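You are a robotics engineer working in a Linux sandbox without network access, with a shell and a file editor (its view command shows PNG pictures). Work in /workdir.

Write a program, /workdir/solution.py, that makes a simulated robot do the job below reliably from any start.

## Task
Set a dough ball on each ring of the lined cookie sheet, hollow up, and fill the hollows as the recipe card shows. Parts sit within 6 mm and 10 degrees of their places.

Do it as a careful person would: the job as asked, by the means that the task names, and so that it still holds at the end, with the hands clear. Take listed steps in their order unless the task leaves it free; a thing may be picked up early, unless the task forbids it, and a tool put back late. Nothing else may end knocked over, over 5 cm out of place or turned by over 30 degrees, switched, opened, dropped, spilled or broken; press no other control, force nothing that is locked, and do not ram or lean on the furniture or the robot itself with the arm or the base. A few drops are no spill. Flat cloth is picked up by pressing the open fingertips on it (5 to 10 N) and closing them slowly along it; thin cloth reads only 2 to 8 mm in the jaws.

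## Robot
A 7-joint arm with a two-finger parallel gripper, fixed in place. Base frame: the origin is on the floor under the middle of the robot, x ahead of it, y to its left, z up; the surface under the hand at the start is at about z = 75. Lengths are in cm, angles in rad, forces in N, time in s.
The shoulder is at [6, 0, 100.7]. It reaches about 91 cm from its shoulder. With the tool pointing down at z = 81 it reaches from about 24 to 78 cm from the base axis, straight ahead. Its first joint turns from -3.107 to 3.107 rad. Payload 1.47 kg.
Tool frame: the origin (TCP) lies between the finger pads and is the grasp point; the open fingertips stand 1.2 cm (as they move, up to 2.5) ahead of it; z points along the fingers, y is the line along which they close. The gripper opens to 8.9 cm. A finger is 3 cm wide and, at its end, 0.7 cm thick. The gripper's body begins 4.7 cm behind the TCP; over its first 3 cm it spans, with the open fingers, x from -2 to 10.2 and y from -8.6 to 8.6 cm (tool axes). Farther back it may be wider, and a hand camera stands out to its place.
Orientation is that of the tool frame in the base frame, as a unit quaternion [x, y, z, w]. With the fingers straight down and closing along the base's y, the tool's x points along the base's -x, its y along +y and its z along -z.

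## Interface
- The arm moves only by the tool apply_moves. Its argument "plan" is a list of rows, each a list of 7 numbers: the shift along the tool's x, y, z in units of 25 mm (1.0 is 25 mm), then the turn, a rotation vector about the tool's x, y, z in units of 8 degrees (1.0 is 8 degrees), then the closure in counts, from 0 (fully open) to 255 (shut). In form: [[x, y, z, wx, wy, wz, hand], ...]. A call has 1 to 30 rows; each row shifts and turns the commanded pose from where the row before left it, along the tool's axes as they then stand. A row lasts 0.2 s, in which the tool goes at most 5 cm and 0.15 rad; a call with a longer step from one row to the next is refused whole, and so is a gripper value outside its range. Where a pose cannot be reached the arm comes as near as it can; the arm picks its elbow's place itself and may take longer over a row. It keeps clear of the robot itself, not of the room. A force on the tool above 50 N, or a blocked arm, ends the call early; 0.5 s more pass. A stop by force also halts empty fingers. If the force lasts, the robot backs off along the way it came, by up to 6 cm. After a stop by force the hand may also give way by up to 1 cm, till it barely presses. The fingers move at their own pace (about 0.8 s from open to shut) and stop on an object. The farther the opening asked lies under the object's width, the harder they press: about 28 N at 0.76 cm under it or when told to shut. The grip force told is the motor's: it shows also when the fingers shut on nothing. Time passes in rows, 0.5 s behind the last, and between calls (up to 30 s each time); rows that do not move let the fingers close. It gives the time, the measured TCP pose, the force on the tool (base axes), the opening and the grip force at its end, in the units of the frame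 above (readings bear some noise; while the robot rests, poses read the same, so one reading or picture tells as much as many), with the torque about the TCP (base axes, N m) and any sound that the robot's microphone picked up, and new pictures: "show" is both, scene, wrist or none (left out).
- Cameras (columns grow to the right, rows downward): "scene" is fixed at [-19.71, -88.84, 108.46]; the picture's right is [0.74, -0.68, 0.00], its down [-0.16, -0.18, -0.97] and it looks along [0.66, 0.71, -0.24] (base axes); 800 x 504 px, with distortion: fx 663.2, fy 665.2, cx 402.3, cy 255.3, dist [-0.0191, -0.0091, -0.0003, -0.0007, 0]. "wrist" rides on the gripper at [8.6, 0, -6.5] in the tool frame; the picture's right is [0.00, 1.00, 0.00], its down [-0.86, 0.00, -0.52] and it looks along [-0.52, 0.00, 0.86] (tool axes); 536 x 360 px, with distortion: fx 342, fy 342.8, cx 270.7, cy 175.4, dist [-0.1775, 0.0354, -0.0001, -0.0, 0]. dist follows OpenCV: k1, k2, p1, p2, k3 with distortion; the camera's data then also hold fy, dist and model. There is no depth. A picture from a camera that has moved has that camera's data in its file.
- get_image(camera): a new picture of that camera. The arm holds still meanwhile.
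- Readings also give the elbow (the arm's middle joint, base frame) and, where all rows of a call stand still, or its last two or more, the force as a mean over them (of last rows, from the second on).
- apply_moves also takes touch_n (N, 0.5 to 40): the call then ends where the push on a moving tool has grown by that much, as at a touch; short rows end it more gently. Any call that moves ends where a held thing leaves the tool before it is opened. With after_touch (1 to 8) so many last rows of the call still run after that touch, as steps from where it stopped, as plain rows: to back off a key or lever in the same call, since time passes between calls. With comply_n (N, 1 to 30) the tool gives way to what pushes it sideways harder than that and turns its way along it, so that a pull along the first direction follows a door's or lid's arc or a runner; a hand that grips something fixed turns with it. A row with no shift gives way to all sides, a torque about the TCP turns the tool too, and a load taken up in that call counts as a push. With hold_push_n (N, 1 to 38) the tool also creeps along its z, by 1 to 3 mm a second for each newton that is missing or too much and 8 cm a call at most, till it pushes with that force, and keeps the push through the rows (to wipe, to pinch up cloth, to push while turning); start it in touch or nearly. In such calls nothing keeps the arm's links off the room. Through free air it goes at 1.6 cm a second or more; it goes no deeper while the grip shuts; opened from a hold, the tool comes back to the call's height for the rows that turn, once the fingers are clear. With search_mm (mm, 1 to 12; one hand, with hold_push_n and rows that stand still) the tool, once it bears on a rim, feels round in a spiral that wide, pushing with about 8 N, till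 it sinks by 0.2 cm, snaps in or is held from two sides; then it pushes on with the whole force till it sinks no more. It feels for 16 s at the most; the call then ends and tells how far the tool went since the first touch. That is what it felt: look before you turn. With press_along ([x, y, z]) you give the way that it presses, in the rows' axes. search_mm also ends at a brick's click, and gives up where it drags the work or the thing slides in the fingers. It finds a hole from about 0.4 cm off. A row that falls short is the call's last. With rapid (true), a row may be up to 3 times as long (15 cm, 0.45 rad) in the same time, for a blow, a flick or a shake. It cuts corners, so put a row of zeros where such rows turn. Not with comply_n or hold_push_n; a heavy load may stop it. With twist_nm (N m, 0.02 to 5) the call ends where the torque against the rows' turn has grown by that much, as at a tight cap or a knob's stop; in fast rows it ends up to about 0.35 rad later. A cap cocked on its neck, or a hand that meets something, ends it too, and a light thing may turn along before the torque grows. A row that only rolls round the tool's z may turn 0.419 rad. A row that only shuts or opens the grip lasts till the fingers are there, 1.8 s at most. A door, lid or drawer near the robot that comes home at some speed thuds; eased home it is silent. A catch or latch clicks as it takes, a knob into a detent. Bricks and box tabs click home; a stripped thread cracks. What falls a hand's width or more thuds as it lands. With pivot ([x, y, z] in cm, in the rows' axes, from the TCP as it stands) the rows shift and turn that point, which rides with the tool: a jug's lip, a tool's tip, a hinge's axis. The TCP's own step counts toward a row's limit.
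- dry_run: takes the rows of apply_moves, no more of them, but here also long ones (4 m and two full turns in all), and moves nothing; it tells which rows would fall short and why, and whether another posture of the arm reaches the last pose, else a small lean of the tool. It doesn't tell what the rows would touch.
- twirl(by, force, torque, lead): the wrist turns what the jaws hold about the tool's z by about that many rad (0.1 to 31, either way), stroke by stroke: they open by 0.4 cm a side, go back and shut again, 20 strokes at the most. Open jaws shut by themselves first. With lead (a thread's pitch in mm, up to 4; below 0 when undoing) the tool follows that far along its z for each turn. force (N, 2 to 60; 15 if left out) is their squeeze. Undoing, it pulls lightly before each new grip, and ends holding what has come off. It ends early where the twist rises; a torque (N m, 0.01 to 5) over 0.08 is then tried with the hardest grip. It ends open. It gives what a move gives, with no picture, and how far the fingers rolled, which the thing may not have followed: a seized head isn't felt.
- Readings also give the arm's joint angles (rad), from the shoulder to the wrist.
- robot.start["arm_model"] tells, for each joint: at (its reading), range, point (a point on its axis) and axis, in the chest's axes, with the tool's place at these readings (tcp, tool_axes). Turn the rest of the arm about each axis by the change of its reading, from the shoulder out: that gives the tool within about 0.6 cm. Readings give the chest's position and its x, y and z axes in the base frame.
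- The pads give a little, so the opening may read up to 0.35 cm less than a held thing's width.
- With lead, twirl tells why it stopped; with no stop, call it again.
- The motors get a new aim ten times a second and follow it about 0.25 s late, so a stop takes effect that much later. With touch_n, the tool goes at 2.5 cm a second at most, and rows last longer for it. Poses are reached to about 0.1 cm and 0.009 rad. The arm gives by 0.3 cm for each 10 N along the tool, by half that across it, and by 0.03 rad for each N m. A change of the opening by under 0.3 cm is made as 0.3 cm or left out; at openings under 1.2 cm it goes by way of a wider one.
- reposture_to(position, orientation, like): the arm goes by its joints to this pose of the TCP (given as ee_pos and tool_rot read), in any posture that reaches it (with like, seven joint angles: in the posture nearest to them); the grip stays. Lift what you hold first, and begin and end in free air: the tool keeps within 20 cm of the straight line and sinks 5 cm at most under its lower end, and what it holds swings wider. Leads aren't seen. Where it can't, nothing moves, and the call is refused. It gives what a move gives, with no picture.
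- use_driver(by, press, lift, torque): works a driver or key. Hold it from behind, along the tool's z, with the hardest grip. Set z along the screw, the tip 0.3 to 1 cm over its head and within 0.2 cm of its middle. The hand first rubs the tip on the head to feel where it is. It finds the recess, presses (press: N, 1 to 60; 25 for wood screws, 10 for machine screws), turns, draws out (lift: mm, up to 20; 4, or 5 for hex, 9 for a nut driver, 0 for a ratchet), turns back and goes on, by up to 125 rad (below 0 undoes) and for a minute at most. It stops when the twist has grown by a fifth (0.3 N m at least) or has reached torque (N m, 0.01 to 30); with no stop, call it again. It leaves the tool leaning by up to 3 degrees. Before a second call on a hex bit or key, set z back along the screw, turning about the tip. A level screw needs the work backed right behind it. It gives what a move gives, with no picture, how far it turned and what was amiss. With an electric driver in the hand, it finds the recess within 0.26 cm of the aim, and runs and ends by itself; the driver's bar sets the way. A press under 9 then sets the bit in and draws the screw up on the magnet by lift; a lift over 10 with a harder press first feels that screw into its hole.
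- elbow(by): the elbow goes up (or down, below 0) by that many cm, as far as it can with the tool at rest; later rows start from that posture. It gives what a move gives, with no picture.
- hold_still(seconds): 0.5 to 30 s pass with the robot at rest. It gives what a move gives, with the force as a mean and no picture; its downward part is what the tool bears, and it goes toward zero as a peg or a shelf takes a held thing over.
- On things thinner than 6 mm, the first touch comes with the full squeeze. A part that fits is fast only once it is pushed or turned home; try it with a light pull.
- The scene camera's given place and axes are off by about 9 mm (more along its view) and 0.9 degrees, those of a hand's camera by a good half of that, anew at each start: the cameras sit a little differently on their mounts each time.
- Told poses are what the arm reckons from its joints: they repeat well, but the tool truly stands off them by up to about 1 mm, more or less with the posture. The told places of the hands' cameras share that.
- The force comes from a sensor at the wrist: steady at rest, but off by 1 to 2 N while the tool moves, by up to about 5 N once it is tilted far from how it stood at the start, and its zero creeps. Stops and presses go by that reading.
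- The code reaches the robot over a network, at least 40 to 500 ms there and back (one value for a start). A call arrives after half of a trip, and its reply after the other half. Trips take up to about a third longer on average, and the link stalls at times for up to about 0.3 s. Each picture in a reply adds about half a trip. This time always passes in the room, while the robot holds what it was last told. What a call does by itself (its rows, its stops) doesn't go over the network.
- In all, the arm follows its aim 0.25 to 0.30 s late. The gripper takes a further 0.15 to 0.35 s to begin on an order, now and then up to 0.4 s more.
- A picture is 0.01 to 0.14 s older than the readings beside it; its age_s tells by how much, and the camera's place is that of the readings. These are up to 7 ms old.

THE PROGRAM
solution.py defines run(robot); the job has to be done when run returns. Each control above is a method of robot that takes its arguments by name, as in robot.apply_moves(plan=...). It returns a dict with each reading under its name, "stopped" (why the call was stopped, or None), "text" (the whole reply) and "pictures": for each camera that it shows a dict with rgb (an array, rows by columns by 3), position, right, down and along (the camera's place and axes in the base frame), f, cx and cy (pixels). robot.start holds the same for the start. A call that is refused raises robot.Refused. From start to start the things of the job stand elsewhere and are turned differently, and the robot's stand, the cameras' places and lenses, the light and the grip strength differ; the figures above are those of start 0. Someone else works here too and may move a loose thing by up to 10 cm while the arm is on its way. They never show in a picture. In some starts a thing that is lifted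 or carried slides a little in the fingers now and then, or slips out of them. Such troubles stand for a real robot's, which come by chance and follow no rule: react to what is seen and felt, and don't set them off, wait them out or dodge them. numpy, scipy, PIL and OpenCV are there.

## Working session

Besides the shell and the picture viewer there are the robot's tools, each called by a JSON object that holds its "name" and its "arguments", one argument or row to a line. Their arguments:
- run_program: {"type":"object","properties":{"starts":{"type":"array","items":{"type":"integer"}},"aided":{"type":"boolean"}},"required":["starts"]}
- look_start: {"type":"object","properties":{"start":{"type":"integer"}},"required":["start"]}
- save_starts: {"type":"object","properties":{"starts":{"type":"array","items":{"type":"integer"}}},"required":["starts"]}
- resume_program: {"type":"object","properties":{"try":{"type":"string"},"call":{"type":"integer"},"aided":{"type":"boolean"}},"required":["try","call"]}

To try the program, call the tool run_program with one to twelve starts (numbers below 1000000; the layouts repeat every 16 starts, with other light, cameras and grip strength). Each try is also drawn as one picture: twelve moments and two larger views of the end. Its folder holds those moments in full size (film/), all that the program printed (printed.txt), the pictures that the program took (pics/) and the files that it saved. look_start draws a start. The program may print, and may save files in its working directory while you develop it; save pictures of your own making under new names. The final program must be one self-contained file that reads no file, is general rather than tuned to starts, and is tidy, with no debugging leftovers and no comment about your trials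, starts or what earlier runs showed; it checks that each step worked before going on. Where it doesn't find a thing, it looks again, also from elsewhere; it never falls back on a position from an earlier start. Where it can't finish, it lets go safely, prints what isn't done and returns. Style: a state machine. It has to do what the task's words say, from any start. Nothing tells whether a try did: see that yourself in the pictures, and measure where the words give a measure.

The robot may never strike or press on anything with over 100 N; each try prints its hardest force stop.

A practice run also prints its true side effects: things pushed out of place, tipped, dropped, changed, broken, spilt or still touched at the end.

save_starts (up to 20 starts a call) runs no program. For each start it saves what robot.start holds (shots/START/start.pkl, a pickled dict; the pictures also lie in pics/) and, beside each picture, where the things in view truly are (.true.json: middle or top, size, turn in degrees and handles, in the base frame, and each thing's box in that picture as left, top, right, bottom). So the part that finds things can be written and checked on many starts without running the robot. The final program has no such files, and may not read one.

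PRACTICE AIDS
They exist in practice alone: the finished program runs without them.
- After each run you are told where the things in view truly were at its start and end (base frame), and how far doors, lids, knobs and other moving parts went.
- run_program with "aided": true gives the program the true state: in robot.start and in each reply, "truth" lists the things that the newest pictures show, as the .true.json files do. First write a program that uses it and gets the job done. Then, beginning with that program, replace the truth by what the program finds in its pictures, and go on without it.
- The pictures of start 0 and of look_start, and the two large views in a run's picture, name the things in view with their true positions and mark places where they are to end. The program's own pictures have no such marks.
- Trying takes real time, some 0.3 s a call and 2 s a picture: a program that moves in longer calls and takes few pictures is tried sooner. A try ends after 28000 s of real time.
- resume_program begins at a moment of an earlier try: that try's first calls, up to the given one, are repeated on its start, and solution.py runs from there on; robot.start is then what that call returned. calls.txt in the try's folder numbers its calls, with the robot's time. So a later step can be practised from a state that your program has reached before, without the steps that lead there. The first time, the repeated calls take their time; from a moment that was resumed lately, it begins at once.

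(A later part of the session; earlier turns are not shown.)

```bash
cd /workdir && cat src/a_base.py src/b_sheet.py
```

```text
"""Thumbprint cookies: a dough ball on each ring of the sheet, each hollow filled as the card shows.

Lengths are in cm, angles in rad, forces in N, all in the robot's base frame.
"""
from dataclasses import dataclass, field
from enum import Enum, auto
from functools import cached_property
from itertools import product

import cv2
import numpy as np
from scipy import ndimage
from scipy.optimize import least_squares
from scipy.spatial.transform import Rotation

UP = np.array([0.0, 0.0, 1.0])
TABLE_Z = 75.0
LINER_Z = TABLE_Z + 0.4
PLATTER_Z = TABLE_Z + 0.8
BOARD_Z = TABLE_Z + 1.0
RIM_Z = TABLE_Z + 1.4

# The 3-4-3 pattern that sheet and card share: (to the right, away or up), in pitches.
PATTERN = np.array([(x, row * np.sqrt(0.75))
                    for row, xs in ((1, (-1, 0, 1)), (0, (-1.5, -0.5, 0.5, 1.5)), (-1, (-1, 0, 1)))
                    for x in xs])
RING_PITCH = 7.4
RING_RADIUS = 2.63
SHEET_HALF = np.array([16.1, 11.1])

SHOULDER = np.array([6.0, 0.0, 100.7])
FULL_GAP = 8.9
CAMERA_AT = np.array([8.6, 0.0, -6.5])
CAMERA_PITCH = 0.543


def unit(v):
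    return v / np.maximum(np.linalg.norm(v, axis=-1, keepdims=True), 1e-9)


def direction(angle):
    return np.stack([np.cos(angle), np.sin(angle), np.zeros_like(angle)], -1)


def turned(rotvec):
    return cv2.Rodrigues(np.asarray(rotvec, float))[0]


def wrapped(angle):
    return (angle + np.pi) % (2 * np.pi) - np.pi


def azimuth(point):
    return np.arctan2(point[1] - SHOULDER[1], point[0] - SHOULDER[0])


def at_height(point, z):
    return np.array([point[0], point[1], z])


def apart(a, b):
    """Distance as seen from above."""
    return np.linalg.norm(np.asarray(a)[..., :2] - np.asarray(b)[..., :2], axis=-1)


def sample(image, pixels):
    """The image at these (column, row) places, 0 outside it."""
    flat = np.asarray(pixels, np.float32).reshape(-1, 2)
    padded = np.concatenate([flat, np.zeros((-len(flat) % 1024, 2), np.float32)]).reshape(-1, 1024, 2)
    values = cv2.remap(image, padded, None, cv2.INTER_LINEAR)
    return values.reshape((-1,) + image.shape[2:])[:len(flat)].reshape(pixels.shape[:-1] + image.shape[2:])


def plane_grid(centre, half, step, z):
    span = np.arange(-half, half + step / 2, step)
    x, y = np.meshgrid(centre[0] + span, centre[1] + span, indexing="ij")
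    return np.stack([x, y, np.full_like(x, z)], -1)


def peaks(score, window, least):
    """Indices of the local maxima above a level, the highest first."""
    found = np.argwhere((score == ndimage.maximum_filter(score, window)) & (score > least))
    return [tuple(i) for i in found[np.argsort(-score[tuple(found.T)])]]


# ---------------------------------------------------------------- the hand

@dataclass
class Pose:
    """A tool pose: the way the hand camera looks out (heading), then a lean off the vertical."""
    point: np.ndarray
    heading: float
    lean: np.ndarray = field(default_factory=lambda: np.zeros(3))

    @property
    def axes(self):
        c, s = np.cos(self.heading), np.sin(self.heading)
        return turned(self.lean) @ np.array([[-c, -s, 0.0], [-s, c, 0.0], [0.0, 0.0, -1.0]])

    def shifted(self, by):
        return Pose(self.point + by, self.heading, self.lean)

    def at_z(self, z):
        return Pose(at_height(self.point, z), self.heading, self.lean)

    @property
    def swing(self):
        """The heading as the last joint feels it: counted from the line that runs out from the shoulder."""
        return self.heading - azimuth(self.point)

    def toward(self, other, part):
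        point = self.point + part * (other.point - self.point)
        return Pose(point, azimuth(point) + self.swing + part * (other.swing - self.swing),
                    self.lean + part * (other.lean - self.lean))

    def steps_to(self, goal, step):
        """Poses on the way to a goal, about this far apart and with no more turn between them than a row allows."""
        count = max(1, int(np.ceil(np.linalg.norm(goal.point - self.point) / step)))
        while True:
            way = [self.toward(goal, i / count) for i in range(count + 1)]
            if all(abs(b.heading - a.heading) + np.linalg.norm(b.lean - a.lean) < 0.14 for a, b in zip(way, way[1:])):
                return way[1:]
            count += 1

    def in_reach(self):
        """Whether the wrist lies within the arm's span, with some to spare."""
        along = self.axes[:, 2]
        out = self.point - 24.7 * along - SHOULDER
        return np.linalg.norm(out - 7.6 * unit(out - (out @ along) * along)) < 63.3

    def drawn_in(self):
        """This pose, drawn toward the shoulder as far as is needed to reach it."""
        pose = self
        while not pose.in_reach() and apart(pose.point, SHOULDER) > 25:
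            pose = pose.shifted(-direction(azimuth(pose.point)))
        return pose


def lean_toward(angle, amount):
    """The lean that swings the fingertips out in this direction."""
    return amount * direction(angle - np.pi / 2)


def tip_length(gap):
    """How far the fingertips stand ahead of the TCP; they swing on links."""
    return np.sqrt(5.5 ** 2 - (gap / 2 - 0.9) ** 2) - 3.0


def finger_boxes(gap):
    """One finger as boxes in the tool frame: (half width, inner y, outer y, rear z, front z)."""
    tip, inner = tip_length(gap), gap / 2
    return [(1.5, inner, inner + 0.75, tip - 3.6, tip), (1.6, inner, inner + 1.5, tip - 6.0, tip - 2.6)]


# ---------------------------------------------------------------- the hand camera

class View:
    """A picture of the hand camera, its told place corrected by the mounting error."""

    def __init__(self, picture, mount, gap, liner):
        self.rgb = picture["rgb"].astype(np.float32)
        self.liner = np.array(liner, np.float32)
        self.focal = np.array([picture["f"], picture.get("fy", picture["f"])])
        self.centre = np.array([picture["cx"], picture["cy"]])
        self.dist = np.array(picture.get("dist", np.zeros(5)), float)
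        self.told_place = np.array(picture["position"], float)
        self.told_axes = Rotation.from_matrix(
            np.column_stack([picture[k] for k in ("right", "down", "along")])).as_matrix()
        self.gap = gap
        self.remount(mount)

    def remount(self, mount):
        """Apply a mounting error: a shift and a rotation vector, in the camera's axes."""
        self.place = self.told_place + self.told_axes @ mount[:3]
        self.axes = self.told_axes @ turned(mount[3:])
        pitch = turned([0.0, -CAMERA_PITCH, 0.0]) @ turned([0.0, 0.0, np.pi / 2])
        self.tool_axes = self.told_axes @ pitch.T
        self.tool_point = self.told_place - self.tool_axes @ CAMERA_AT
        self.free = self.outside_fingers()

    @cached_property
    def tones(self):
        """Each pixel's lightness, redness and blueness, as logarithms relative to the liner's colour."""
        red, green, blue = np.log(cv2.GaussianBlur(self.rgb, (0, 0), 0.7) / self.liner + 0.01).transpose(2, 0, 1)
        return np.dstack([green, red - green, blue - green])

    def outside_fingers(self):
        """1 where the picture shows the room, 0 on the fingers and the border."""
        free = np.zeros(self.rgb.shape[:2], np.uint8)
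        free[2:-2, 2:-2] = 1
        for half, inner, outer, rear, front in finger_boxes(self.gap):
            for side in (-1, 1):
                corners = np.array([(x, side * y, z) for x in (-half - 0.15, half + 0.15)
                                    for y in (inner - 0.1, outer + 0.25) for z in (rear, front + 0.15)])
                outline = self.project(self.tool_point + corners @ self.tool_axes.T)
                cv2.fillConvexPoly(free, cv2.convexHull(outline.round().astype(np.int32)), 0)
        return free.astype(np.float32)

    def project(self, points):
        """The pixels at which points appear."""
        local = (points - self.place) @ self.axes
        depth = np.maximum(local[..., 2], 1e-3)
        x, y = local[..., 0] / depth, local[..., 1] / depth
        r2 = x * x + y * y
        k1, k2, p1, p2, k3 = self.dist
        lens = np.minimum(r2, 1.6)
        gain = 1 + lens * (k1 + lens * (k2 + lens * k3))
        bent = np.stack([x * gain + 2 * p1 * x * y + p2 * (lens + 2 * x * x),
                         y * gain + 2 * p2 * x * y + p1 * (lens + 2 * y * y)], -1)
        return np.clip(bent * self.focal + self.centre, -5000, 5000)

    def local_rays(self, pixels):
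        """The rays through pixels, in the camera's axes."""
        normal = ((pixels - self.centre) / self.focal).reshape(-1, 1, 2).astype(float)
        flat = cv2.undistortPointsIter(normal, np.eye(3), self.dist, None, None, (3, 20, 1e-9))[:, 0]
        return unit(np.column_stack([flat, np.ones(len(flat))]))

    def rays(self, pixels):
        return self.local_rays(pixels) @ self.axes.T

    def sees(self, points):
        return sample(self.free, self.project(points)) > 0.99


def on_plane(origin, rays, z):
    return origin + rays * ((z - origin[2]) / rays[..., 2:])


# ---------------------------------------------------------------- the arm

class Blocked(Exception):
    """A move through what should be free air was stopped."""


class Arm:
    """Moves by poses, keeps the newest readings and takes pictures."""

    def __init__(self, robot):
        self.robot = robot
        self.mount = np.zeros(6)
        self.liner = np.ones(3)
        self.closure = 0.0
        self.reading = robot.start
        self.pose = self.measured(0.0)

    @property
    def gap(self):
        return self.reading["finger_gap"]

    @property
    def squeeze(self):
        return self.reading["finger_force"]

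    def measured(self, heading_near):
        """The pose that the readings tell, its heading within half a turn of the given one."""
        axes = Rotation.from_quat(self.reading["tool_rot"]).as_matrix()
        swing = np.cross(-UP, axes[:, 2])
        lean = unit(swing) * np.arctan2(np.linalg.norm(swing), -axes[2, 2])
        back = turned(-lean) @ axes[:, 0]
        heading = heading_near + wrapped(np.arctan2(-back[1], -back[0]) - heading_near)
        return Pose(np.array(self.reading["ee_pos"], float), heading, lean)

    def move(self, *way, step=3.0, gap=None, touch=None):
        """Go through these poses, with this opening and ending at a touch of this force; False if it ended early."""
        if gap is not None:
            self.closure = float(np.clip(255 * (1 - gap / FULL_GAP), 0, 255))
        poses = [self.pose]
        for goal in way:
            poses += poses[-1].steps_to(goal, step)
        rows = [np.r_[a.axes.T @ (b.point - a.point) / 2.5,
                      Rotation.from_matrix(a.axes.T @ b.axes).as_rotvec(degrees=True) / 8,
                      self.closure].tolist() for a, b in zip(poses, poses[1:])]
        guard = {} if touch is None else {"touch_n": touch}
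        for first in range(0, len(rows), 30):
            self.reading = self.robot.apply_moves(plan=rows[first:first + 30], show="none", **guard)
            self.pose = poses[min(first + 30, len(rows))]
            reached = self.measured(self.pose.heading)
            if self.reading["stopped"] or np.linalg.norm(reached.point - self.pose.point) > 0.7:
                self.pose = reached
                return False
            if touch is None:
                self.pose = self.pose.toward(reached, 0.4)     # rows are relative, so errors would add up
        return True

    def travel(self, *way, **options):
        """A move that has to arrive."""
        if not self.move(*way, **options):
            raise Blocked(self.reading["stopped"] or "a pose was not reached")

    def set_gap(self, gap):
        """Work the fingers where the hand stands; brushing a thing on the way may end the call early."""
        for _ in range(3):
            if self.move(self.pose, gap=gap):
                break

    def shut_to(self, gap):
        """Shut the fingers this far and wait till two readings agree; False if they do not come to rest."""
        self.set_gap(gap)
        for _ in range(10):
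            width, squeeze = self.gap, self.squeeze
            if self.move(self.pose) and abs(self.gap - width) < 0.06 and abs(self.squeeze - squeeze) < 1.5:
                return True
        return False

    def raise_elbow(self):
        """The arm lets its elbow drift to one side; bring it back up when it has."""
        if abs(self.reading["joint angles"][2]) > 0.7:
            self.reading = self.robot.elbow(by=25)

    def reposture(self, pose):
        """Go to a pose with the elbow up and the wrist on the side of its range that the job uses."""
        around = azimuth(pose.point)
        like = [around, 0.0, 0.0, 1.9, 0.0, 1.3, around - pose.heading - np.pi]
        self.reading = self.robot.reposture_to(position=pose.point.tolist(), like=[float(q) for q in like],
                                               orientation=Rotation.from_matrix(pose.axes).as_quat().tolist())
        self.pose = self.measured(pose.heading)

    def look(self):
        picture = self.robot.get_image(camera="wrist")["pictures"]["wrist"]
        return View(picture, self.mount, self.gap, self.liner)


def viewpoint(target, height, swing, pitch=0.3):
    """The pose whose camera, this high over the table and this far off the vertical, looks at a target.

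    swing is the heading, counted from the line that runs from the shoulder to the target.
    """
    heading = azimuth(target) + swing
    lean = lean_toward(heading, pitch - CAMERA_PITCH)
    camera = at_height(target, TABLE_Z + height) - direction(heading) * height * np.tan(pitch - 0.1)
    return Pose(camera - Pose(camera, heading, lean).axes @ CAMERA_AT, heading, lean).drawn_in()


# ---------------------------------------------------------------- the sheet

@dataclass
class Sheet:
    """The sheet's middle, on its liner, and the direction across it, away from the robot."""
    centre: np.ndarray
    facing: float

    @property
    def axes(self):
        return np.array([direction(self.facing - np.pi / 2), direction(self.facing)])

    @property
    def rings(self):
        return self.point(PATTERN * RING_PITCH)

    def point(self, right_away):
        return self.centre + np.asarray(right_away, float) @ self.axes

    def local(self, points):
        return (points - self.centre) @ self.axes.T

    def moved(self, by):
        """The sheet shifted along x and y and turned; the turn is told as a length, 10 cm from the middle."""
        return Sheet(self.centre + (by[0], by[1], 0), self.facing + by[2] / 10)


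def thin_lines(view):
    """How much darker each pixel is than what lies on both sides of it, where that is bright."""
    grey = cv2.GaussianBlur(view.rgb[..., 1:].mean(2), (0, 0), 0.6)
    ground = cv2.morphologyEx(grey, cv2.MORPH_CLOSE, np.ones((9, 9), np.uint8))
    return (ground - grey) / (ground + 25) * view.free


def ring_centres(view):
    """The middles of the printed rings that a view shows."""
    step = 0.2
    grid = plane_grid(on_plane(view.place, view.axes[:, 2], LINER_Z), 42, step, LINER_Z)
    lines = np.minimum(sample(thin_lines(view), view.project(grid)), 0.15)
    radius = np.hypot(*np.mgrid[-17:18, -17:18]) * step
    ring, beside = np.exp(-((radius - RING_RADIUS) / 0.16) ** 2), np.abs(radius - RING_RADIUS) < 0.7
    score = cv2.filter2D(lines, -1, ring / ring.sum() - beside / beside.sum())
    return np.array([grid[i] for i in peaks(score, 15, max(0.012, 0.45 * score.max()))[:20]]).reshape(-1, 3)


def match_pattern(centres):
    """The sheet that explains most of these ring centres, and how many it explains."""
    best, most = None, 0
    model = PATTERN * RING_PITCH
    sides = [(a, b) for a in model for b in model if abs(np.linalg.norm(a - b) - RING_PITCH) < 0.1]
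    for i, p in enumerate(centres):
        for q in centres[:i]:
            if abs(apart(p, q) - RING_PITCH) > 0.6:
                continue
            for a, b in sides:
                facing = np.arctan2(*(q - p)[1::-1]) - np.arctan2(*(b - a)[::-1]) + np.pi / 2
                sheet = Sheet(np.zeros(3), facing)
                sheet.centre = (p + q) / 2 - sheet.point((a + b) / 2)
                misses = apart(sheet.rings[:, None], centres[None]).min(1)
                count = np.sum(np.clip(1 - (misses / 1.5) ** 2, 0, 1))
                if count > most:
                    best, most = sheet, count
    if best is not None:
        best.facing = azimuth(best.centre) + wrapped(2 * (best.facing - azimuth(best.centre))) / 2
    return best, most


def ring_points(view, sheet, reach):
    """Pixels on the printed rings, sought this far from where they should be, with their rings' numbers."""
    radii = RING_RADIUS + np.arange(-reach, reach + 0.01, 0.04)
    spokes = direction(np.linspace(0, 2 * np.pi, 24, endpoint=False))[:, None] * radii[:, None]
    pixels = view.project(sheet.rings[:, None, None] + spokes)
    line = sample(thin_lines(view), pixels)
    top = line.max(-1, keepdims=True)
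    near_top = np.abs(radii - radii[line.argmax(-1)][..., None]) < 0.25
    weight = np.maximum(line - 0.4 * top, 0) * near_top + 1e-9
    good = (top[..., 0] > 0.06) & (sample(view.free, pixels).min(-1) > 0.99)
    return ((pixels * weight[..., None]).sum(2) / weight.sum(2)[..., None])[good], np.nonzero(good)[0]


def follow_sheet(view, sheet):
    """The sheet as this view shows it, within half a pitch of where it is expected."""
    shifts = (ring_centres(view)[:, None] - sheet.rings).reshape(-1, 3)
    shifts = shifts[np.linalg.norm(shifts, axis=1) < RING_PITCH / 2]
    if len(shifts):
        agreeing = apart(shifts[:, None], shifts) < 0.7
        sheet = Sheet(sheet.centre + shifts[agreeing[agreeing.sum(1).argmax()]].mean(0), sheet.facing)
    for reach in (0.8, 0.4):
        pixels, ring = ring_points(view, sheet, reach)
        if len(ring) < 12:
            break
        seen = on_plane(view.place, view.rays(pixels), LINER_Z)
        fit = least_squares(lambda x: np.r_[apart(seen, sheet.moved(x).rings[ring]) - RING_RADIUS, 0.02 * x],
                            np.zeros(3), loss="cauchy", f_scale=0.1)
        sheet = sheet.moved(fit.x)
    return sheet


def lies_still(view, sheet):
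    """Whether the rings that a view shows are where this sheet has them."""
    pixels, ring = ring_points(view, sheet, 0.6)
    if len(ring) < 20:
        return True
    off = apart(on_plane(view.place, view.rays(pixels), LINER_Z), sheet.rings[ring]) - RING_RADIUS
    return np.mean(np.abs(off) < 0.25) > 0.55


def liner_colour(views, sheet):
    """The liner's colour in this light, taken inside the rings."""
    spots = (sheet.rings[:, None] + direction(np.arange(6.0))).reshape(-1, 3)
    return np.median(np.concatenate([sample(v.rgb, v.project(spots[v.sees(spots)])) for v in views]), 0)


def calibrate(views, sheet, mount):
    """Fit the camera's mounting error and the sheet's place to the rings in several views.

    Each view may be off by as much as the arm's told poses are. Also gives the worst of those errors.
    """
    sightings = []
    for view in views:
        view.remount(mount)
        pixels, ring = ring_points(view, follow_sheet(view, sheet), 0.5)
        if len(ring) >= 40:
            sightings.append((view, view.local_rays(pixels), ring))
    if len(sightings) < max(2, len(views) - 1):
        return sheet, mount, np.inf
    mount_spread, pose_spread = np.repeat([0.5, 0.01], 3), np.repeat([0.06, 0.002], 3)

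    def unpack(x):
        return sheet.moved(x[:3]), x[3:9] * mount_spread

    def errors(x):
        fitted, offset = unpack(x)
        rings, out = fitted.rings, [x[3:]]
        for (view, rays, ring), slack in zip(sightings, x[9:].reshape(-1, 6) * pose_spread):
            total = offset + slack
            seen = on_plane(view.told_place + view.told_axes @ total[:3],
                            rays @ (view.told_axes @ turned(total[3:])).T, LINER_Z)
            out.append(np.arcsinh((apart(seen, rings[ring]) - RING_RADIUS) / 0.03))
        return np.concatenate(out)

    x = least_squares(errors, np.r_[np.zeros(3), mount / mount_spread, np.zeros(6 * len(sightings))]).x
    return *unpack(x), np.abs(x[9:]).max()
```

```bash
cd /workdir && cat src/c_things.py src/d_plan.py
```

```text
# ---------------------------------------------------------------- dough balls and fillings

@dataclass(frozen=True)
class Kind:
    """A kind of thing: its shape, its look and how it is gripped.

    The shape is a spheroid, cut flat at half_height and widest a little under its middle (belly).
    The tone is lightness, redness and blueness, each with its spread; crispness is how round it must look.
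    closings are the openings that are asked in turn until the fingers press with squeeze.
    margins are the gaps that the open fingers may leave on each side of it.
    """
    name: str
    radius: float
    pole: float
    half_height: float
    tone: tuple
    spread: tuple
    belly: float = 0.0
    crispness: float = 0.0
    closings: tuple = (1.26, 1.1)
    squeeze: float = 2.5
    margins: tuple = (0.7, 0.5, 0.35)

    @property
    def hold(self):
        return self.closings[0]

    def likeness(self, tones):
        """Near 1 for tones of this kind, near 0 for others."""
        squares = ((tones - np.float32(self.tone)) / np.float32(self.spread)) ** 2
        return np.exp(-0.5 * np.sum(squares * squares, -1))

    def size_ratio(self, offsets, axis):
        """Under 1 for points inside the body, 1 on its skin."""
        along = offsets @ axis
        across = np.sum(offsets ** 2, -1) - along ** 2
        return np.sqrt(np.maximum(across / self.radius ** 2 + ((along + self.belly) / self.pole) ** 2,
                                  (along / self.half_height) ** 2))


DOUGH = Kind("dough ball", 2.165, 1.94, 1.2, (-1.9, 0.31, 0.0), (0.95, 0.2, 0.2), belly=0.145,
             closings=(3.85, 3.7, 3.5, 3.3, 3.1), squeeze=1.0, margins=(0.7, 0.5, 0.3))
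HAZELNUT = Kind("hazelnut", 0.8, 0.8, 0.8, (-0.6, 0.19, -0.31), (0.75, 0.17, 0.19), crispness=0.35)
CHERRY = Kind("cherry", 0.86, 0.86, 0.86, (-1.5, 1.05, 0.22), (1.0, 0.42, 0.3), crispness=0.4,
              closings=(1.38, 1.22))
WHITE_DROP = Kind("white drop", 0.87, 0.87, 0.87, (-0.15, -0.05, 0.06), (0.75, 0.13, 0.16), crispness=0.56)
FILLINGS = (HAZELNUT, CHERRY, WHITE_DROP)


@dataclass(eq=False)
class Thing:
    """A dough ball or a filling, as it was last seen.

    misses holds the headings with which grips failed, slack how far off its ring's middle it may be seen.
    It is doubted once a close view has missed it, and confirmed if a search finds it there all the same.
    """
    kind: Kind
    centre: np.ndarray
    axis: np.ndarray = field(default_factory=UP.copy)
    fit: float = 0.0
    views: list = field(default_factory=list)
    misses: list = field(default_factory=list)
    slack: float = 0.42
    doubted: bool = False
    confirmed: bool = False

    @property
    def top(self):
        return self.centre[2] + self.kind.half_height + (self.kind.radius - self.kind.half_height) * np.sin(self.tilt)

    @property
    def tilt(self):
        return np.arccos(min(1.0, abs(self.axis[2])))


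def grazing(kind, offsets, rays, axis):
    """The least size ratio along rays that pass the centre at these offsets."""
    steps = np.linspace(-1, 1, 41 if kind is DOUGH else 1)[:, None] * (kind.radius - kind.half_height) * 1.3
    return kind.size_ratio(offsets[:, None] + steps * rays[:, None], axis).min(1)


def across_sight(view, centre, count):
    """The line of sight to a point and unit spokes square to it."""
    sight = unit(centre - view.place)
    first = unit(np.cross(view.axes[:, 1], sight))
    angles = np.linspace(0, 2 * np.pi, count, endpoint=False)[:, None]
    return sight, np.cos(angles) * first + np.sin(angles) * np.cross(sight, first)


def outline(view, thing, reach):
    """Rays through the thing's edge, sought within reach of the expected one, and how many were in view."""
    kind = thing.kind
    sight, spokes = across_sight(view, thing.centre, 40)
    pixel = np.linalg.norm(thing.centre - view.place) / view.focal[0]
    expected = kind.pole / grazing(kind, spokes * kind.pole, np.tile(sight, (40, 1)), thing.axis)
    count = int(np.ceil(2 * reach / pixel)) + 5
    shifts = np.arange(-count, count + 1) * pixel / 2
    pixels = view.project(thing.centre + spokes[:, None] * (expected[:, None] + shifts)[..., None])
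    tones, colours = sample(view.tones, pixels), sample(view.rgb / view.liner, pixels)
    slope = np.linalg.norm(ndimage.gaussian_filter1d(colours, 1.6, axis=1, order=1), axis=-1)
    like = kind.likeness(tones)
    inside, outside = like[:, :-10], like[:, 10:]
    change = np.clip(inside - outside, 0, 1) + (0.02 if kind is DOUGH else 0.15)
    score = slope[:, 5:-5] * change * np.exp(-0.5 * (shifts[5:-5] / reach) ** 2)
    rows = np.arange(len(spokes))
    best = score.argmax(1) + 5
    nearby = best[:, None] + np.arange(-3, 4)
    weight = np.maximum(slope[rows[:, None], nearby] - 0.5 * slope[rows, best][:, None], 0) + 1e-9
    edge = np.sum(pixels[rows[:, None], nearby] * weight[..., None], 1) / weight.sum(1)[:, None]
    shown = sample(view.free, pixels[:, count - 4:count + 5]).min(1) > 0.99
    good = shown & (sample(view.free, edge) > 0.99) & (slope[rows, best] > 0.004)
    if kind is DOUGH:
        good &= change[rows, best - 5] > 0.2
    return (view.rays(edge[good]) if good.any() else np.zeros((0, 3))), int(shown.sum())


def fitted(thing, views, spread=(3.0, 3.0, 1.0), tilt_spread=0.0, reaches=(0.45, 0.25, 0.15)):
    """The thing moved to where its outline fits these views; fit is the share of the outline that agrees.

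    spread (by coordinate) and tilt_spread tell how far its place and axis may be off.
    """
    kind, start, x = thing.kind, thing, np.zeros(5)
    noise = 0.07 if kind is DOUGH else 0.05
    first = unit(np.cross(start.axis, (0.6, 0.8, 0.01)))
    swings = np.array([first, np.cross(start.axis, first)])

    def posed(x):
        return start.centre + x[:3] * spread, turned(tilt_spread * x[3:] @ swings) @ start.axis

    for reach in reaches:
        edges = [outline(view, thing, reach * kind.radius) for view in views]
        rays = np.concatenate([found for found, _ in edges])
        if len(rays) < 12:
            return Thing(kind, start.centre, start.axis, 0.0, views)
        origins = np.concatenate([np.tile(view.place, (len(found), 1)) for view, (found, _) in zip(views, edges)])

        def misses(x):
            centre, axis = posed(x)
            offsets = origins - centre
            offsets -= rays * np.sum(offsets * rays, 1)[:, None]
            return np.linalg.norm(offsets, axis=1) * (1 - 1 / grazing(kind, offsets, rays, axis))

        def errors(x):
            scaled = misses(x) / noise
            return np.r_[np.sign(scaled) * np.sqrt(np.log1p(scaled ** 2)) * 0.7, x]

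        x = least_squares(errors, x, max_nfev=25).x
        agree = np.sum(np.abs(misses(x)) < 2.2 * noise) / max(sum(shown for _, shown in edges), 20)
        thing = Thing(kind, *posed(x), agree, views)
    return thing


def body_tones(view, centre, radius):
    """The tones that a view shows within this radius of a point."""
    spokes = across_sight(view, centre, 12)[1]
    points = centre + np.concatenate([spokes * radius * part for part in (0.35, 0.7, 1.0)])
    return sample(view.tones, view.project(points[view.sees(points)])) if view.sees(points).any() else np.zeros((0, 3))


def showing(views, centre, radius):
    """The views in which most of such a body is to be seen."""
    return [view for view in views
            if view.sees(centre) and view.sees(centre + radius * across_sight(view, centre, 12)[1]).mean() > 0.6]


def distinct(things, least):
    """Of things that lie closer together than this, the one that fits best."""
    kept = []
    for thing in sorted(things, key=lambda t: -t.fit):
        if all(np.linalg.norm(thing.centre - other.centre) > least for other in kept):
            kept.append(thing)
    return kept


def find_dough(views, centre, half):
    """The dough balls in a square of the table."""
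    grid = plane_grid(centre, half, 0.25, TABLE_Z + 2.0)
    disc = (np.hypot(*np.mgrid[-6:7, -6:7]) <= 6).astype(np.float32)
    total, weight = np.zeros(grid.shape[:2]), np.zeros(grid.shape[:2])
    for view in views:
        pixels = view.project(grid)
        free = sample(view.free, pixels)
        total += cv2.filter2D(sample(DOUGH.likeness(view.tones), pixels) * free, -1, disc / disc.sum())
        weight += cv2.filter2D(free, -1, disc / disc.sum())
    score = ndimage.gaussian_filter(total / np.maximum(weight, 0.7), 1.5)
    balls = []
    for index in peaks(score, 11, 0.4)[:24]:
        seen = showing(views, grid[index], DOUGH.radius)
        if seen:
            ball = fitted(Thing(DOUGH, grid[index]), seen, tilt_spread=0.5)
            if ball.fit > 0.55 and TABLE_Z + 0.7 < ball.centre[2] < TABLE_Z + 5.0:
                balls.append(ball)
    return distinct(balls, 2.3)


def roundness(view, points):
    """How well the picture's edges run round a filling's outline at each of these points, up to 1."""
    smooth = cv2.GaussianBlur(view.tones, (0, 0), 0.8) * np.float32([1.0, 2.0, 2.0])
    gx, gy = (cv2.Sobel(smooth, -1, *d, scale=1 / 8) for d in ((1, 0), (0, 1)))
    cosine, sine, power = np.sum(gx * gx - gy * gy, 2), np.sum(2 * gx * gy, 2), np.sum(gx * gx + gy * gy, 2)
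    gain = view.free / (power + 0.012 ** 2 + 2 * np.median(power))
    pixels = view.project(points)
    free = sample(view.free, pixels) > 0.99
    rims = view.project(points + 0.83 * unit(np.cross(points - view.place, view.axes[:, 1])))
    level = np.round(np.log(np.clip(np.linalg.norm(rims - pixels, axis=-1), 5, 40)) / 0.1)
    score = np.zeros(points.shape[:-1])
    for step in np.unique(level[free]):
        size = np.exp(0.1 * step)
        half = int(size * 1.3 + 2)
        y, x = np.mgrid[-half:half + 1, -half:half + 1]
        ring = np.exp(-((np.hypot(x, y) - size) / (0.6 + 0.08 * size)) ** 2)
        ring, twice = ring / ring.sum(), 2 * np.arctan2(y, x)
        match = (cv2.filter2D(cosine * gain, -1, ring * np.cos(twice))
                 + cv2.filter2D(sine * gain, -1, ring * np.sin(twice)))
        here = free & (level == step)
        score[here] = sample(match, pixels[here])
    return score, free


def filling_kind(views, centre):
    """The filling whose colour these views show at a point, and how much of that colour they show."""
    tones = np.concatenate([body_tones(view, centre, 0.5) for view in views])
    shares = [kind.likeness(tones).mean() if len(tones) else 0.0 for kind in FILLINGS]
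    return FILLINGS[int(np.argmax(shares))], max(shares)


def find_fillings(views, centre, half, heights=(0.8, 1.2, 1.6), expected=False):
    """The fillings in a square of the table, their centres at about these heights over it.

    Where one is expected, its height is taken as known and a fainter outline will do.
    """
    spread, strictness, least_apart = (0.02, 0.7, 0.5) if expected else (0.4, 1.0, 1.2)
    grid = np.stack([plane_grid(centre, half, 0.15, TABLE_Z + height) for height in heights])
    scores, frees = zip(*(roundness(view, grid) for view in views))
    score = np.sum(scores, 0) / np.maximum(np.sum(frees, 0), min(len(views), 1.5))
    found = []
    for index in peaks(score, (2 * len(heights), 9, 9), 0.2)[:30]:
        seen = showing(views, grid[index], 0.85)
        kind, share = filling_kind(seen, grid[index]) if seen else (None, 0.0)
        if share > 0.3 and score[index] > strictness * kind.crispness:
            thing = fitted(Thing(kind, grid[index]), seen, (1.0, 1.0, spread), reaches=(0.35, 0.25))
            if thing.fit > 0.45:
                found.append(thing)
    return distinct(found, least_apart)


# ---------------------------------------------------------------- the platter and the board

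@dataclass
class Slab:
    """A rectangle on the table, as an obstacle. With a wall it is hollow, like the sheet's rim."""
    centre: np.ndarray
    axes: np.ndarray
    half: np.ndarray
    top: float
    wall: float = np.inf

    def distance(self, points):
        """How far points lie outside it as seen from above; below 0 over it."""
        past = np.abs((points - self.centre) @ self.axes.T) - self.half
        outside = np.linalg.norm(np.maximum(past, 0), axis=-1) + np.minimum(past.max(-1), 0)
        return np.maximum(outside, -outside - self.wall)


def find_platter(views, centre, half):
    """The blue platter in a square of the table, or None."""
    step = 0.1
    grid = plane_grid(centre, half, step, PLATTER_Z)
    blue, seen = np.zeros(grid.shape[:2]), np.zeros(grid.shape[:2])
    for view in views:
        pixels = view.project(grid)
        tones, free = sample(view.tones, pixels), sample(view.free, pixels) > 0.99
        blue += free & (tones[..., 2] - tones[..., 1] > 0.15) & (tones[..., 0] > -1.0)
        seen += free
    mask = cv2.morphologyEx(((blue > 0.55 * seen) & (seen > 1)).astype(np.uint8), cv2.MORPH_OPEN, np.ones((21, 21)))
    best, most = None, 100.0
    for contour in cv2.findContours(mask, cv2.RETR_EXTERNAL, cv2.CHAIN_APPROX_SIMPLE)[0]:
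        corners = cv2.boxPoints(cv2.minAreaRect(contour))[:, ::-1] * step
        sides = np.pad(np.diff(corners[:3], axis=0), ((0, 0), (0, 1)))
        size, area = np.linalg.norm(sides, axis=1), cv2.contourArea(contour) * step ** 2
        if area > max(most, 0.88 * size.prod()) and size.max() < 26:
            best, most = Slab(grid[0, 0] + (*corners.mean(0), 0), unit(sides), size / 2 + 0.1, PLATTER_Z), area
    return best


def find_board(views, sheet, balls):
    """The board, as the rectangle of its size with the clearest edges near the balls that lie on it, or None."""
    raised = np.array([ball.centre for ball in balls if abs(ball.centre[2] - BOARD_Z - DOUGH.half_height) < 0.2])
    if len(raised) < 3:
        return None
    step, half = 0.2, np.array([14.0, 10.0])
    span, (wide, deep) = np.arange(-26, 26, step), np.round(half / step).astype(int)
    flat = np.stack(np.meshgrid(span, span, indexing="ij"), -1)
    middle, best, most = at_height(raised.mean(0), BOARD_Z), None, 0.0
    for turn in np.radians(np.arange(-16, 16.1, 1.0)):
        axes = Sheet(middle, sheet.facing + turn).axes
        grid = middle + flat @ axes
        edges, seen = np.zeros((2,) + grid.shape[:2]), np.full(grid.shape[:2], 0.5)
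        for view in views:
            pixels = view.project(grid)
            free, light = sample(view.free, pixels) > 0.99, sample(view.tones, pixels)[..., 0]
            edges += np.minimum(np.abs(np.gradient(light)), 0.05) * (free & (light > -1.2))
            seen += free
        ends = ndimage.uniform_filter1d(edges[0] / seen, 2 * deep, axis=1)
        sides = ndimage.uniform_filter1d(edges[1] / seen, 2 * wide, axis=0)
        score = np.roll(ends, wide, 0) + np.roll(ends, -wide, 0) + np.roll(sides, deep, 1) + np.roll(sides, -deep, 1)
        spread = (raised - middle) @ axes.T
        score *= np.all((flat > spread.max(0) - half - 0.4) & (flat < spread.min(0) + half + 0.4), -1)
        if score.max() > most:
            most = score.max()
            best = Slab(grid[np.unravel_index(score.argmax(), score.shape)], axes, half + 0.2, BOARD_Z)
    return best


# ---------------------------------------------------------------- the card

CARD_PITCH = 5.1


def printed_fillings(view):
    """The middles of the light or red spots that a view shows inside brown rings."""
    light, red = view.tones[..., 0], view.tones[..., 1]
    brown = ((light < -1.1) & (red > 0.03) & (red < 0.62) & (view.free > 0)).astype(np.uint8)
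    contours, tree = cv2.findContours(brown, cv2.RETR_CCOMP, cv2.CHAIN_APPROX_NONE)
    spots = []
    for i, contour in enumerate(contours):
        if tree[0, i, 3] >= 0 and len(contour) > 15:
            edge = contour[:, 0].astype(float)
            middle, ellipse = edge.mean(0), cv2.fitEllipse(contour)[1]
            oval = abs(cv2.contourArea(contour) / (np.pi / 4 * np.prod(ellipse) + 1) - 1) < 0.15
            if oval and sample(brown.astype(np.float32), middle + 1.3 * (edge - middle)).mean() > 0.8:
                spots.append(middle)
    return np.array(spots).reshape(-1, 2)


def read_card(view, sheet):
    """The filling for each ring, as the card behind the sheet shows it, and the ground the card takes; or None."""
    spots = printed_fillings(view)
    if len(spots) < len(PATTERN):
        return None
    spots = spots[np.argsort(np.linalg.norm(spots - np.median(spots, 0), axis=1))[:len(PATTERN)]]
    right, away = sheet.axes
    upward, rays = unit(UP + 0.6 * away), view.rays(spots)
    flat = rays @ np.column_stack([right, upward]) / (rays @ np.cross(upward, right))[:, None]
    along = np.linalg.svd(flat - flat.mean(0))[2][0]
    along *= np.sign(along[0])
    rows = np.split(np.argsort(flat @ (along[1], -along[0])), (3, 7))
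    order = np.concatenate([row[np.argsort(flat[row] @ along)] for row in rows])
    mapping = cv2.findHomography(flat[order], PATTERN)[0]
    if mapping is None or np.abs(cv2.perspectiveTransform(flat[order][None], mapping)[0] - PATTERN).max() > 0.1:
        return None
    tones = sample(view.tones, spots[order][:, None] + 2.0 * direction(np.arange(6.0))[:, :2])
    shares = np.array([kind.likeness(np.median(tones, 1)) for kind in FILLINGS])
    if np.any(shares.max(0) < 0.1 + 2 * np.sort(shares, 0)[-2]):
        return None
    local = view.local_rays(spots[order])
    _, turn, shift = cv2.solvePnP(np.pad(PATTERN * CARD_PITCH, ((0, 0), (0, 1))), local[:, :2] / local[:, 2:],
                                  np.eye(3), None, flags=cv2.SOLVEPNP_SQPNP)
    across, slope, _ = (view.axes @ turned(turn)).T
    foot = on_plane(view.place + view.axes @ shift[:, 0], slope, TABLE_Z)
    axes = np.array([unit(at_height(across, 0)), unit(np.cross(UP, across))])
    return [FILLINGS[i] for i in shares.argmax(0)], Slab(foot + 6 * axes[1], axes, np.array([13.0, 6.0]), TABLE_Z + 20)

# ---------------------------------------------------------------- planning a grip

BACK_LINE = 14.0        # behind this line, counted from the sheet's middle, stand the card and other tall things
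HOVER = 6.0
SWINGS = np.arange(-5.9, -0.3, 0.08)
LEANS = (0, 0.08, 0.16, 0.24, 0.32, 0.42, -0.2)
HAND_BODY = np.array([(x, side * y, z) for side in (-1, 1) for x, y, z in
                      ((-2, 7.5, -4.7), (2, 7.5, -4.7), (10.2, 4.5, -4.7), (12, 4.5, -8), (-4.5, 3, -12))])


@dataclass
class Grip:
    """A planned grip or release.

    It holds the pose in which the fingers shut or open, their opening when clear, the thing's middle in the
    tool frame, the room that is left beside the fingers, and how awkward it all is.
    """
    pose: Pose
    gap: float
    offset: np.ndarray
    room: float
    cost: float


def finger_points(gap):
    """Points on the ends and outer sides of both fingers, in the tool frame."""
    tip, inner = tip_length(gap), gap / 2
    return np.array([(x, side * (inner + out), tip - back) for side in (-1, 1) for x in np.linspace(-1.5, 1.5, 5)
                     for out, back in ((0, 0), (0.75, 0), (0.75, 1.3), (1.5, 2.6))])


class Surroundings:
    """What the hand has to keep clear of near one spot."""

    def __init__(self, spot, sheet, slabs, things, floor):
        self.sheet, self.floor = sheet, floor
        base = Slab(sheet.centre, sheet.axes, SHEET_HALF, LINER_Z)
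        rim = Slab(sheet.centre, sheet.axes, SHEET_HALF, RIM_Z, wall=1.2)
        self.slabs = [slab for slab in (base, rim, *slabs) if slab is not None and slab.distance(spot) < 7]
        self.things = [thing for thing in things if apart(thing.centre, spot) < 9]

    def room(self, points):
        """How far points stay from it all. Height counts threefold, since it is known better."""
        z = points[..., 2]
        room = 3 * (z - self.floor)
        for slab in self.slabs:
            room = np.minimum(room, np.maximum(slab.distance(points), 3 * (z - slab.top)))
        for thing in self.things:
            room = np.minimum(room, np.maximum(apart(points, thing.centre) - thing.kind.radius, 3 * (z - thing.top)))
        return room

    def body_cost(self, points):
        """The price of bringing the hand's body low, among the tall things or near the robot's column."""
        intrusion = np.maximum.reduce([self.sheet.local(points)[..., 1] - BACK_LINE + 1.0,
                                       14.0 - apart(points, np.zeros(3)),
                                       4 * (TABLE_Z + 5.0 - points[..., 2])])
        return 0.3 * np.maximum(intrusion, 0).max(-1) ** 2


def plan_grip(centre, kind, seats, axes, around, now, shunned=()):
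    """The best pose for the fingers about a thing whose middle is at centre, or None if none is in reach.

    seats lists (the thing's middle in the tool frame, a price). axes holds the thing's axis in the tool frame and
    in the room, or is None if its tilt does not matter. Headings near the shunned ones cost more.
    """
    out = azimuth(centre)
    headings = out + SWINGS
    upright = np.array([Pose(centre, heading).axes for heading in headings])
    options = [np.tile(lean_toward(out, amount), (len(headings), 1)) for amount in LEANS]
    if axes is not None:
        swing = np.cross(upright @ axes[0], axes[1])
        level = unit(swing) * np.arcsin(np.linalg.norm(swing, axis=1, keepdims=True).clip(0, 1))
        options += [part * level for part in (0.3, 0.5, 0.7, 1.0) if np.abs(level).max() > 0.02]
    base = 0.04 * np.abs(headings - now.heading)
    for heading in shunned:
        base = base + 6 * np.exp(-(wrapped(2 * (headings - heading)) / 0.7) ** 2)
    best = None
    for leans in options:
        tools = Rotation.from_rotvec(leans).as_matrix() @ upright
        price = base + 2 * np.linalg.norm(leans, axis=1)
        if axes is not None:
            price = price + 6 * np.arccos(np.clip(tools @ axes[0] @ axes[1], -1, 1))
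        if best is not None and price.min() > best.cost:
            continue
        poses = [Pose(centre - 2 * tool[:, 2], heading, lean) for tool, heading, lean in zip(tools, headings, leans)]
        price = np.where([pose.in_reach() and pose.shifted(HOVER * UP).in_reach() for pose in poses], price, np.inf)
        for (offset, seat_price), margin in product(seats, kind.margins):
            gap = 2 * (kind.radius + margin)
            points = np.concatenate([finger_points(gap), finger_points(kind.hold), HAND_BODY]) - offset
            fingers, body = np.split(centre + points @ tools.transpose(0, 2, 1), [-len(HAND_BODY)], axis=1)
            room = np.minimum(around.room(fingers).min(1), margin - 0.1)
            cost = price + seat_price + 16 * np.maximum(0.55 - room, 0) ** 2 + around.body_cost(body)
            i = cost.argmin()
            if cost[i] < (np.inf if best is None else best.cost):
                best = Grip(Pose(centre - tools[i] @ offset, headings[i], leans[i]), gap, offset, room[i], cost[i])
    return best


def pick_seats(kind):
    """The places between the fingers where a thing may be taken, each with its price."""
    tip = tip_length(kind.hold)
    if kind is DOUGH:
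        return [(np.array([0.0, 0.0, tip - depth]), 4 * (0.65 - depth)) for depth in (0.65, 0.5, 0.35, 0.2)]
    return [(np.array([x, 0.0, tip - depth]), 0.9 * x * x + 12 * (0.45 - depth) ** 2)
            for x in (0, -0.35, 0.35, -0.7, 0.7, -1.0, 1.0) for depth in (0.45, 0.3, 0.15, -0.1)]
```

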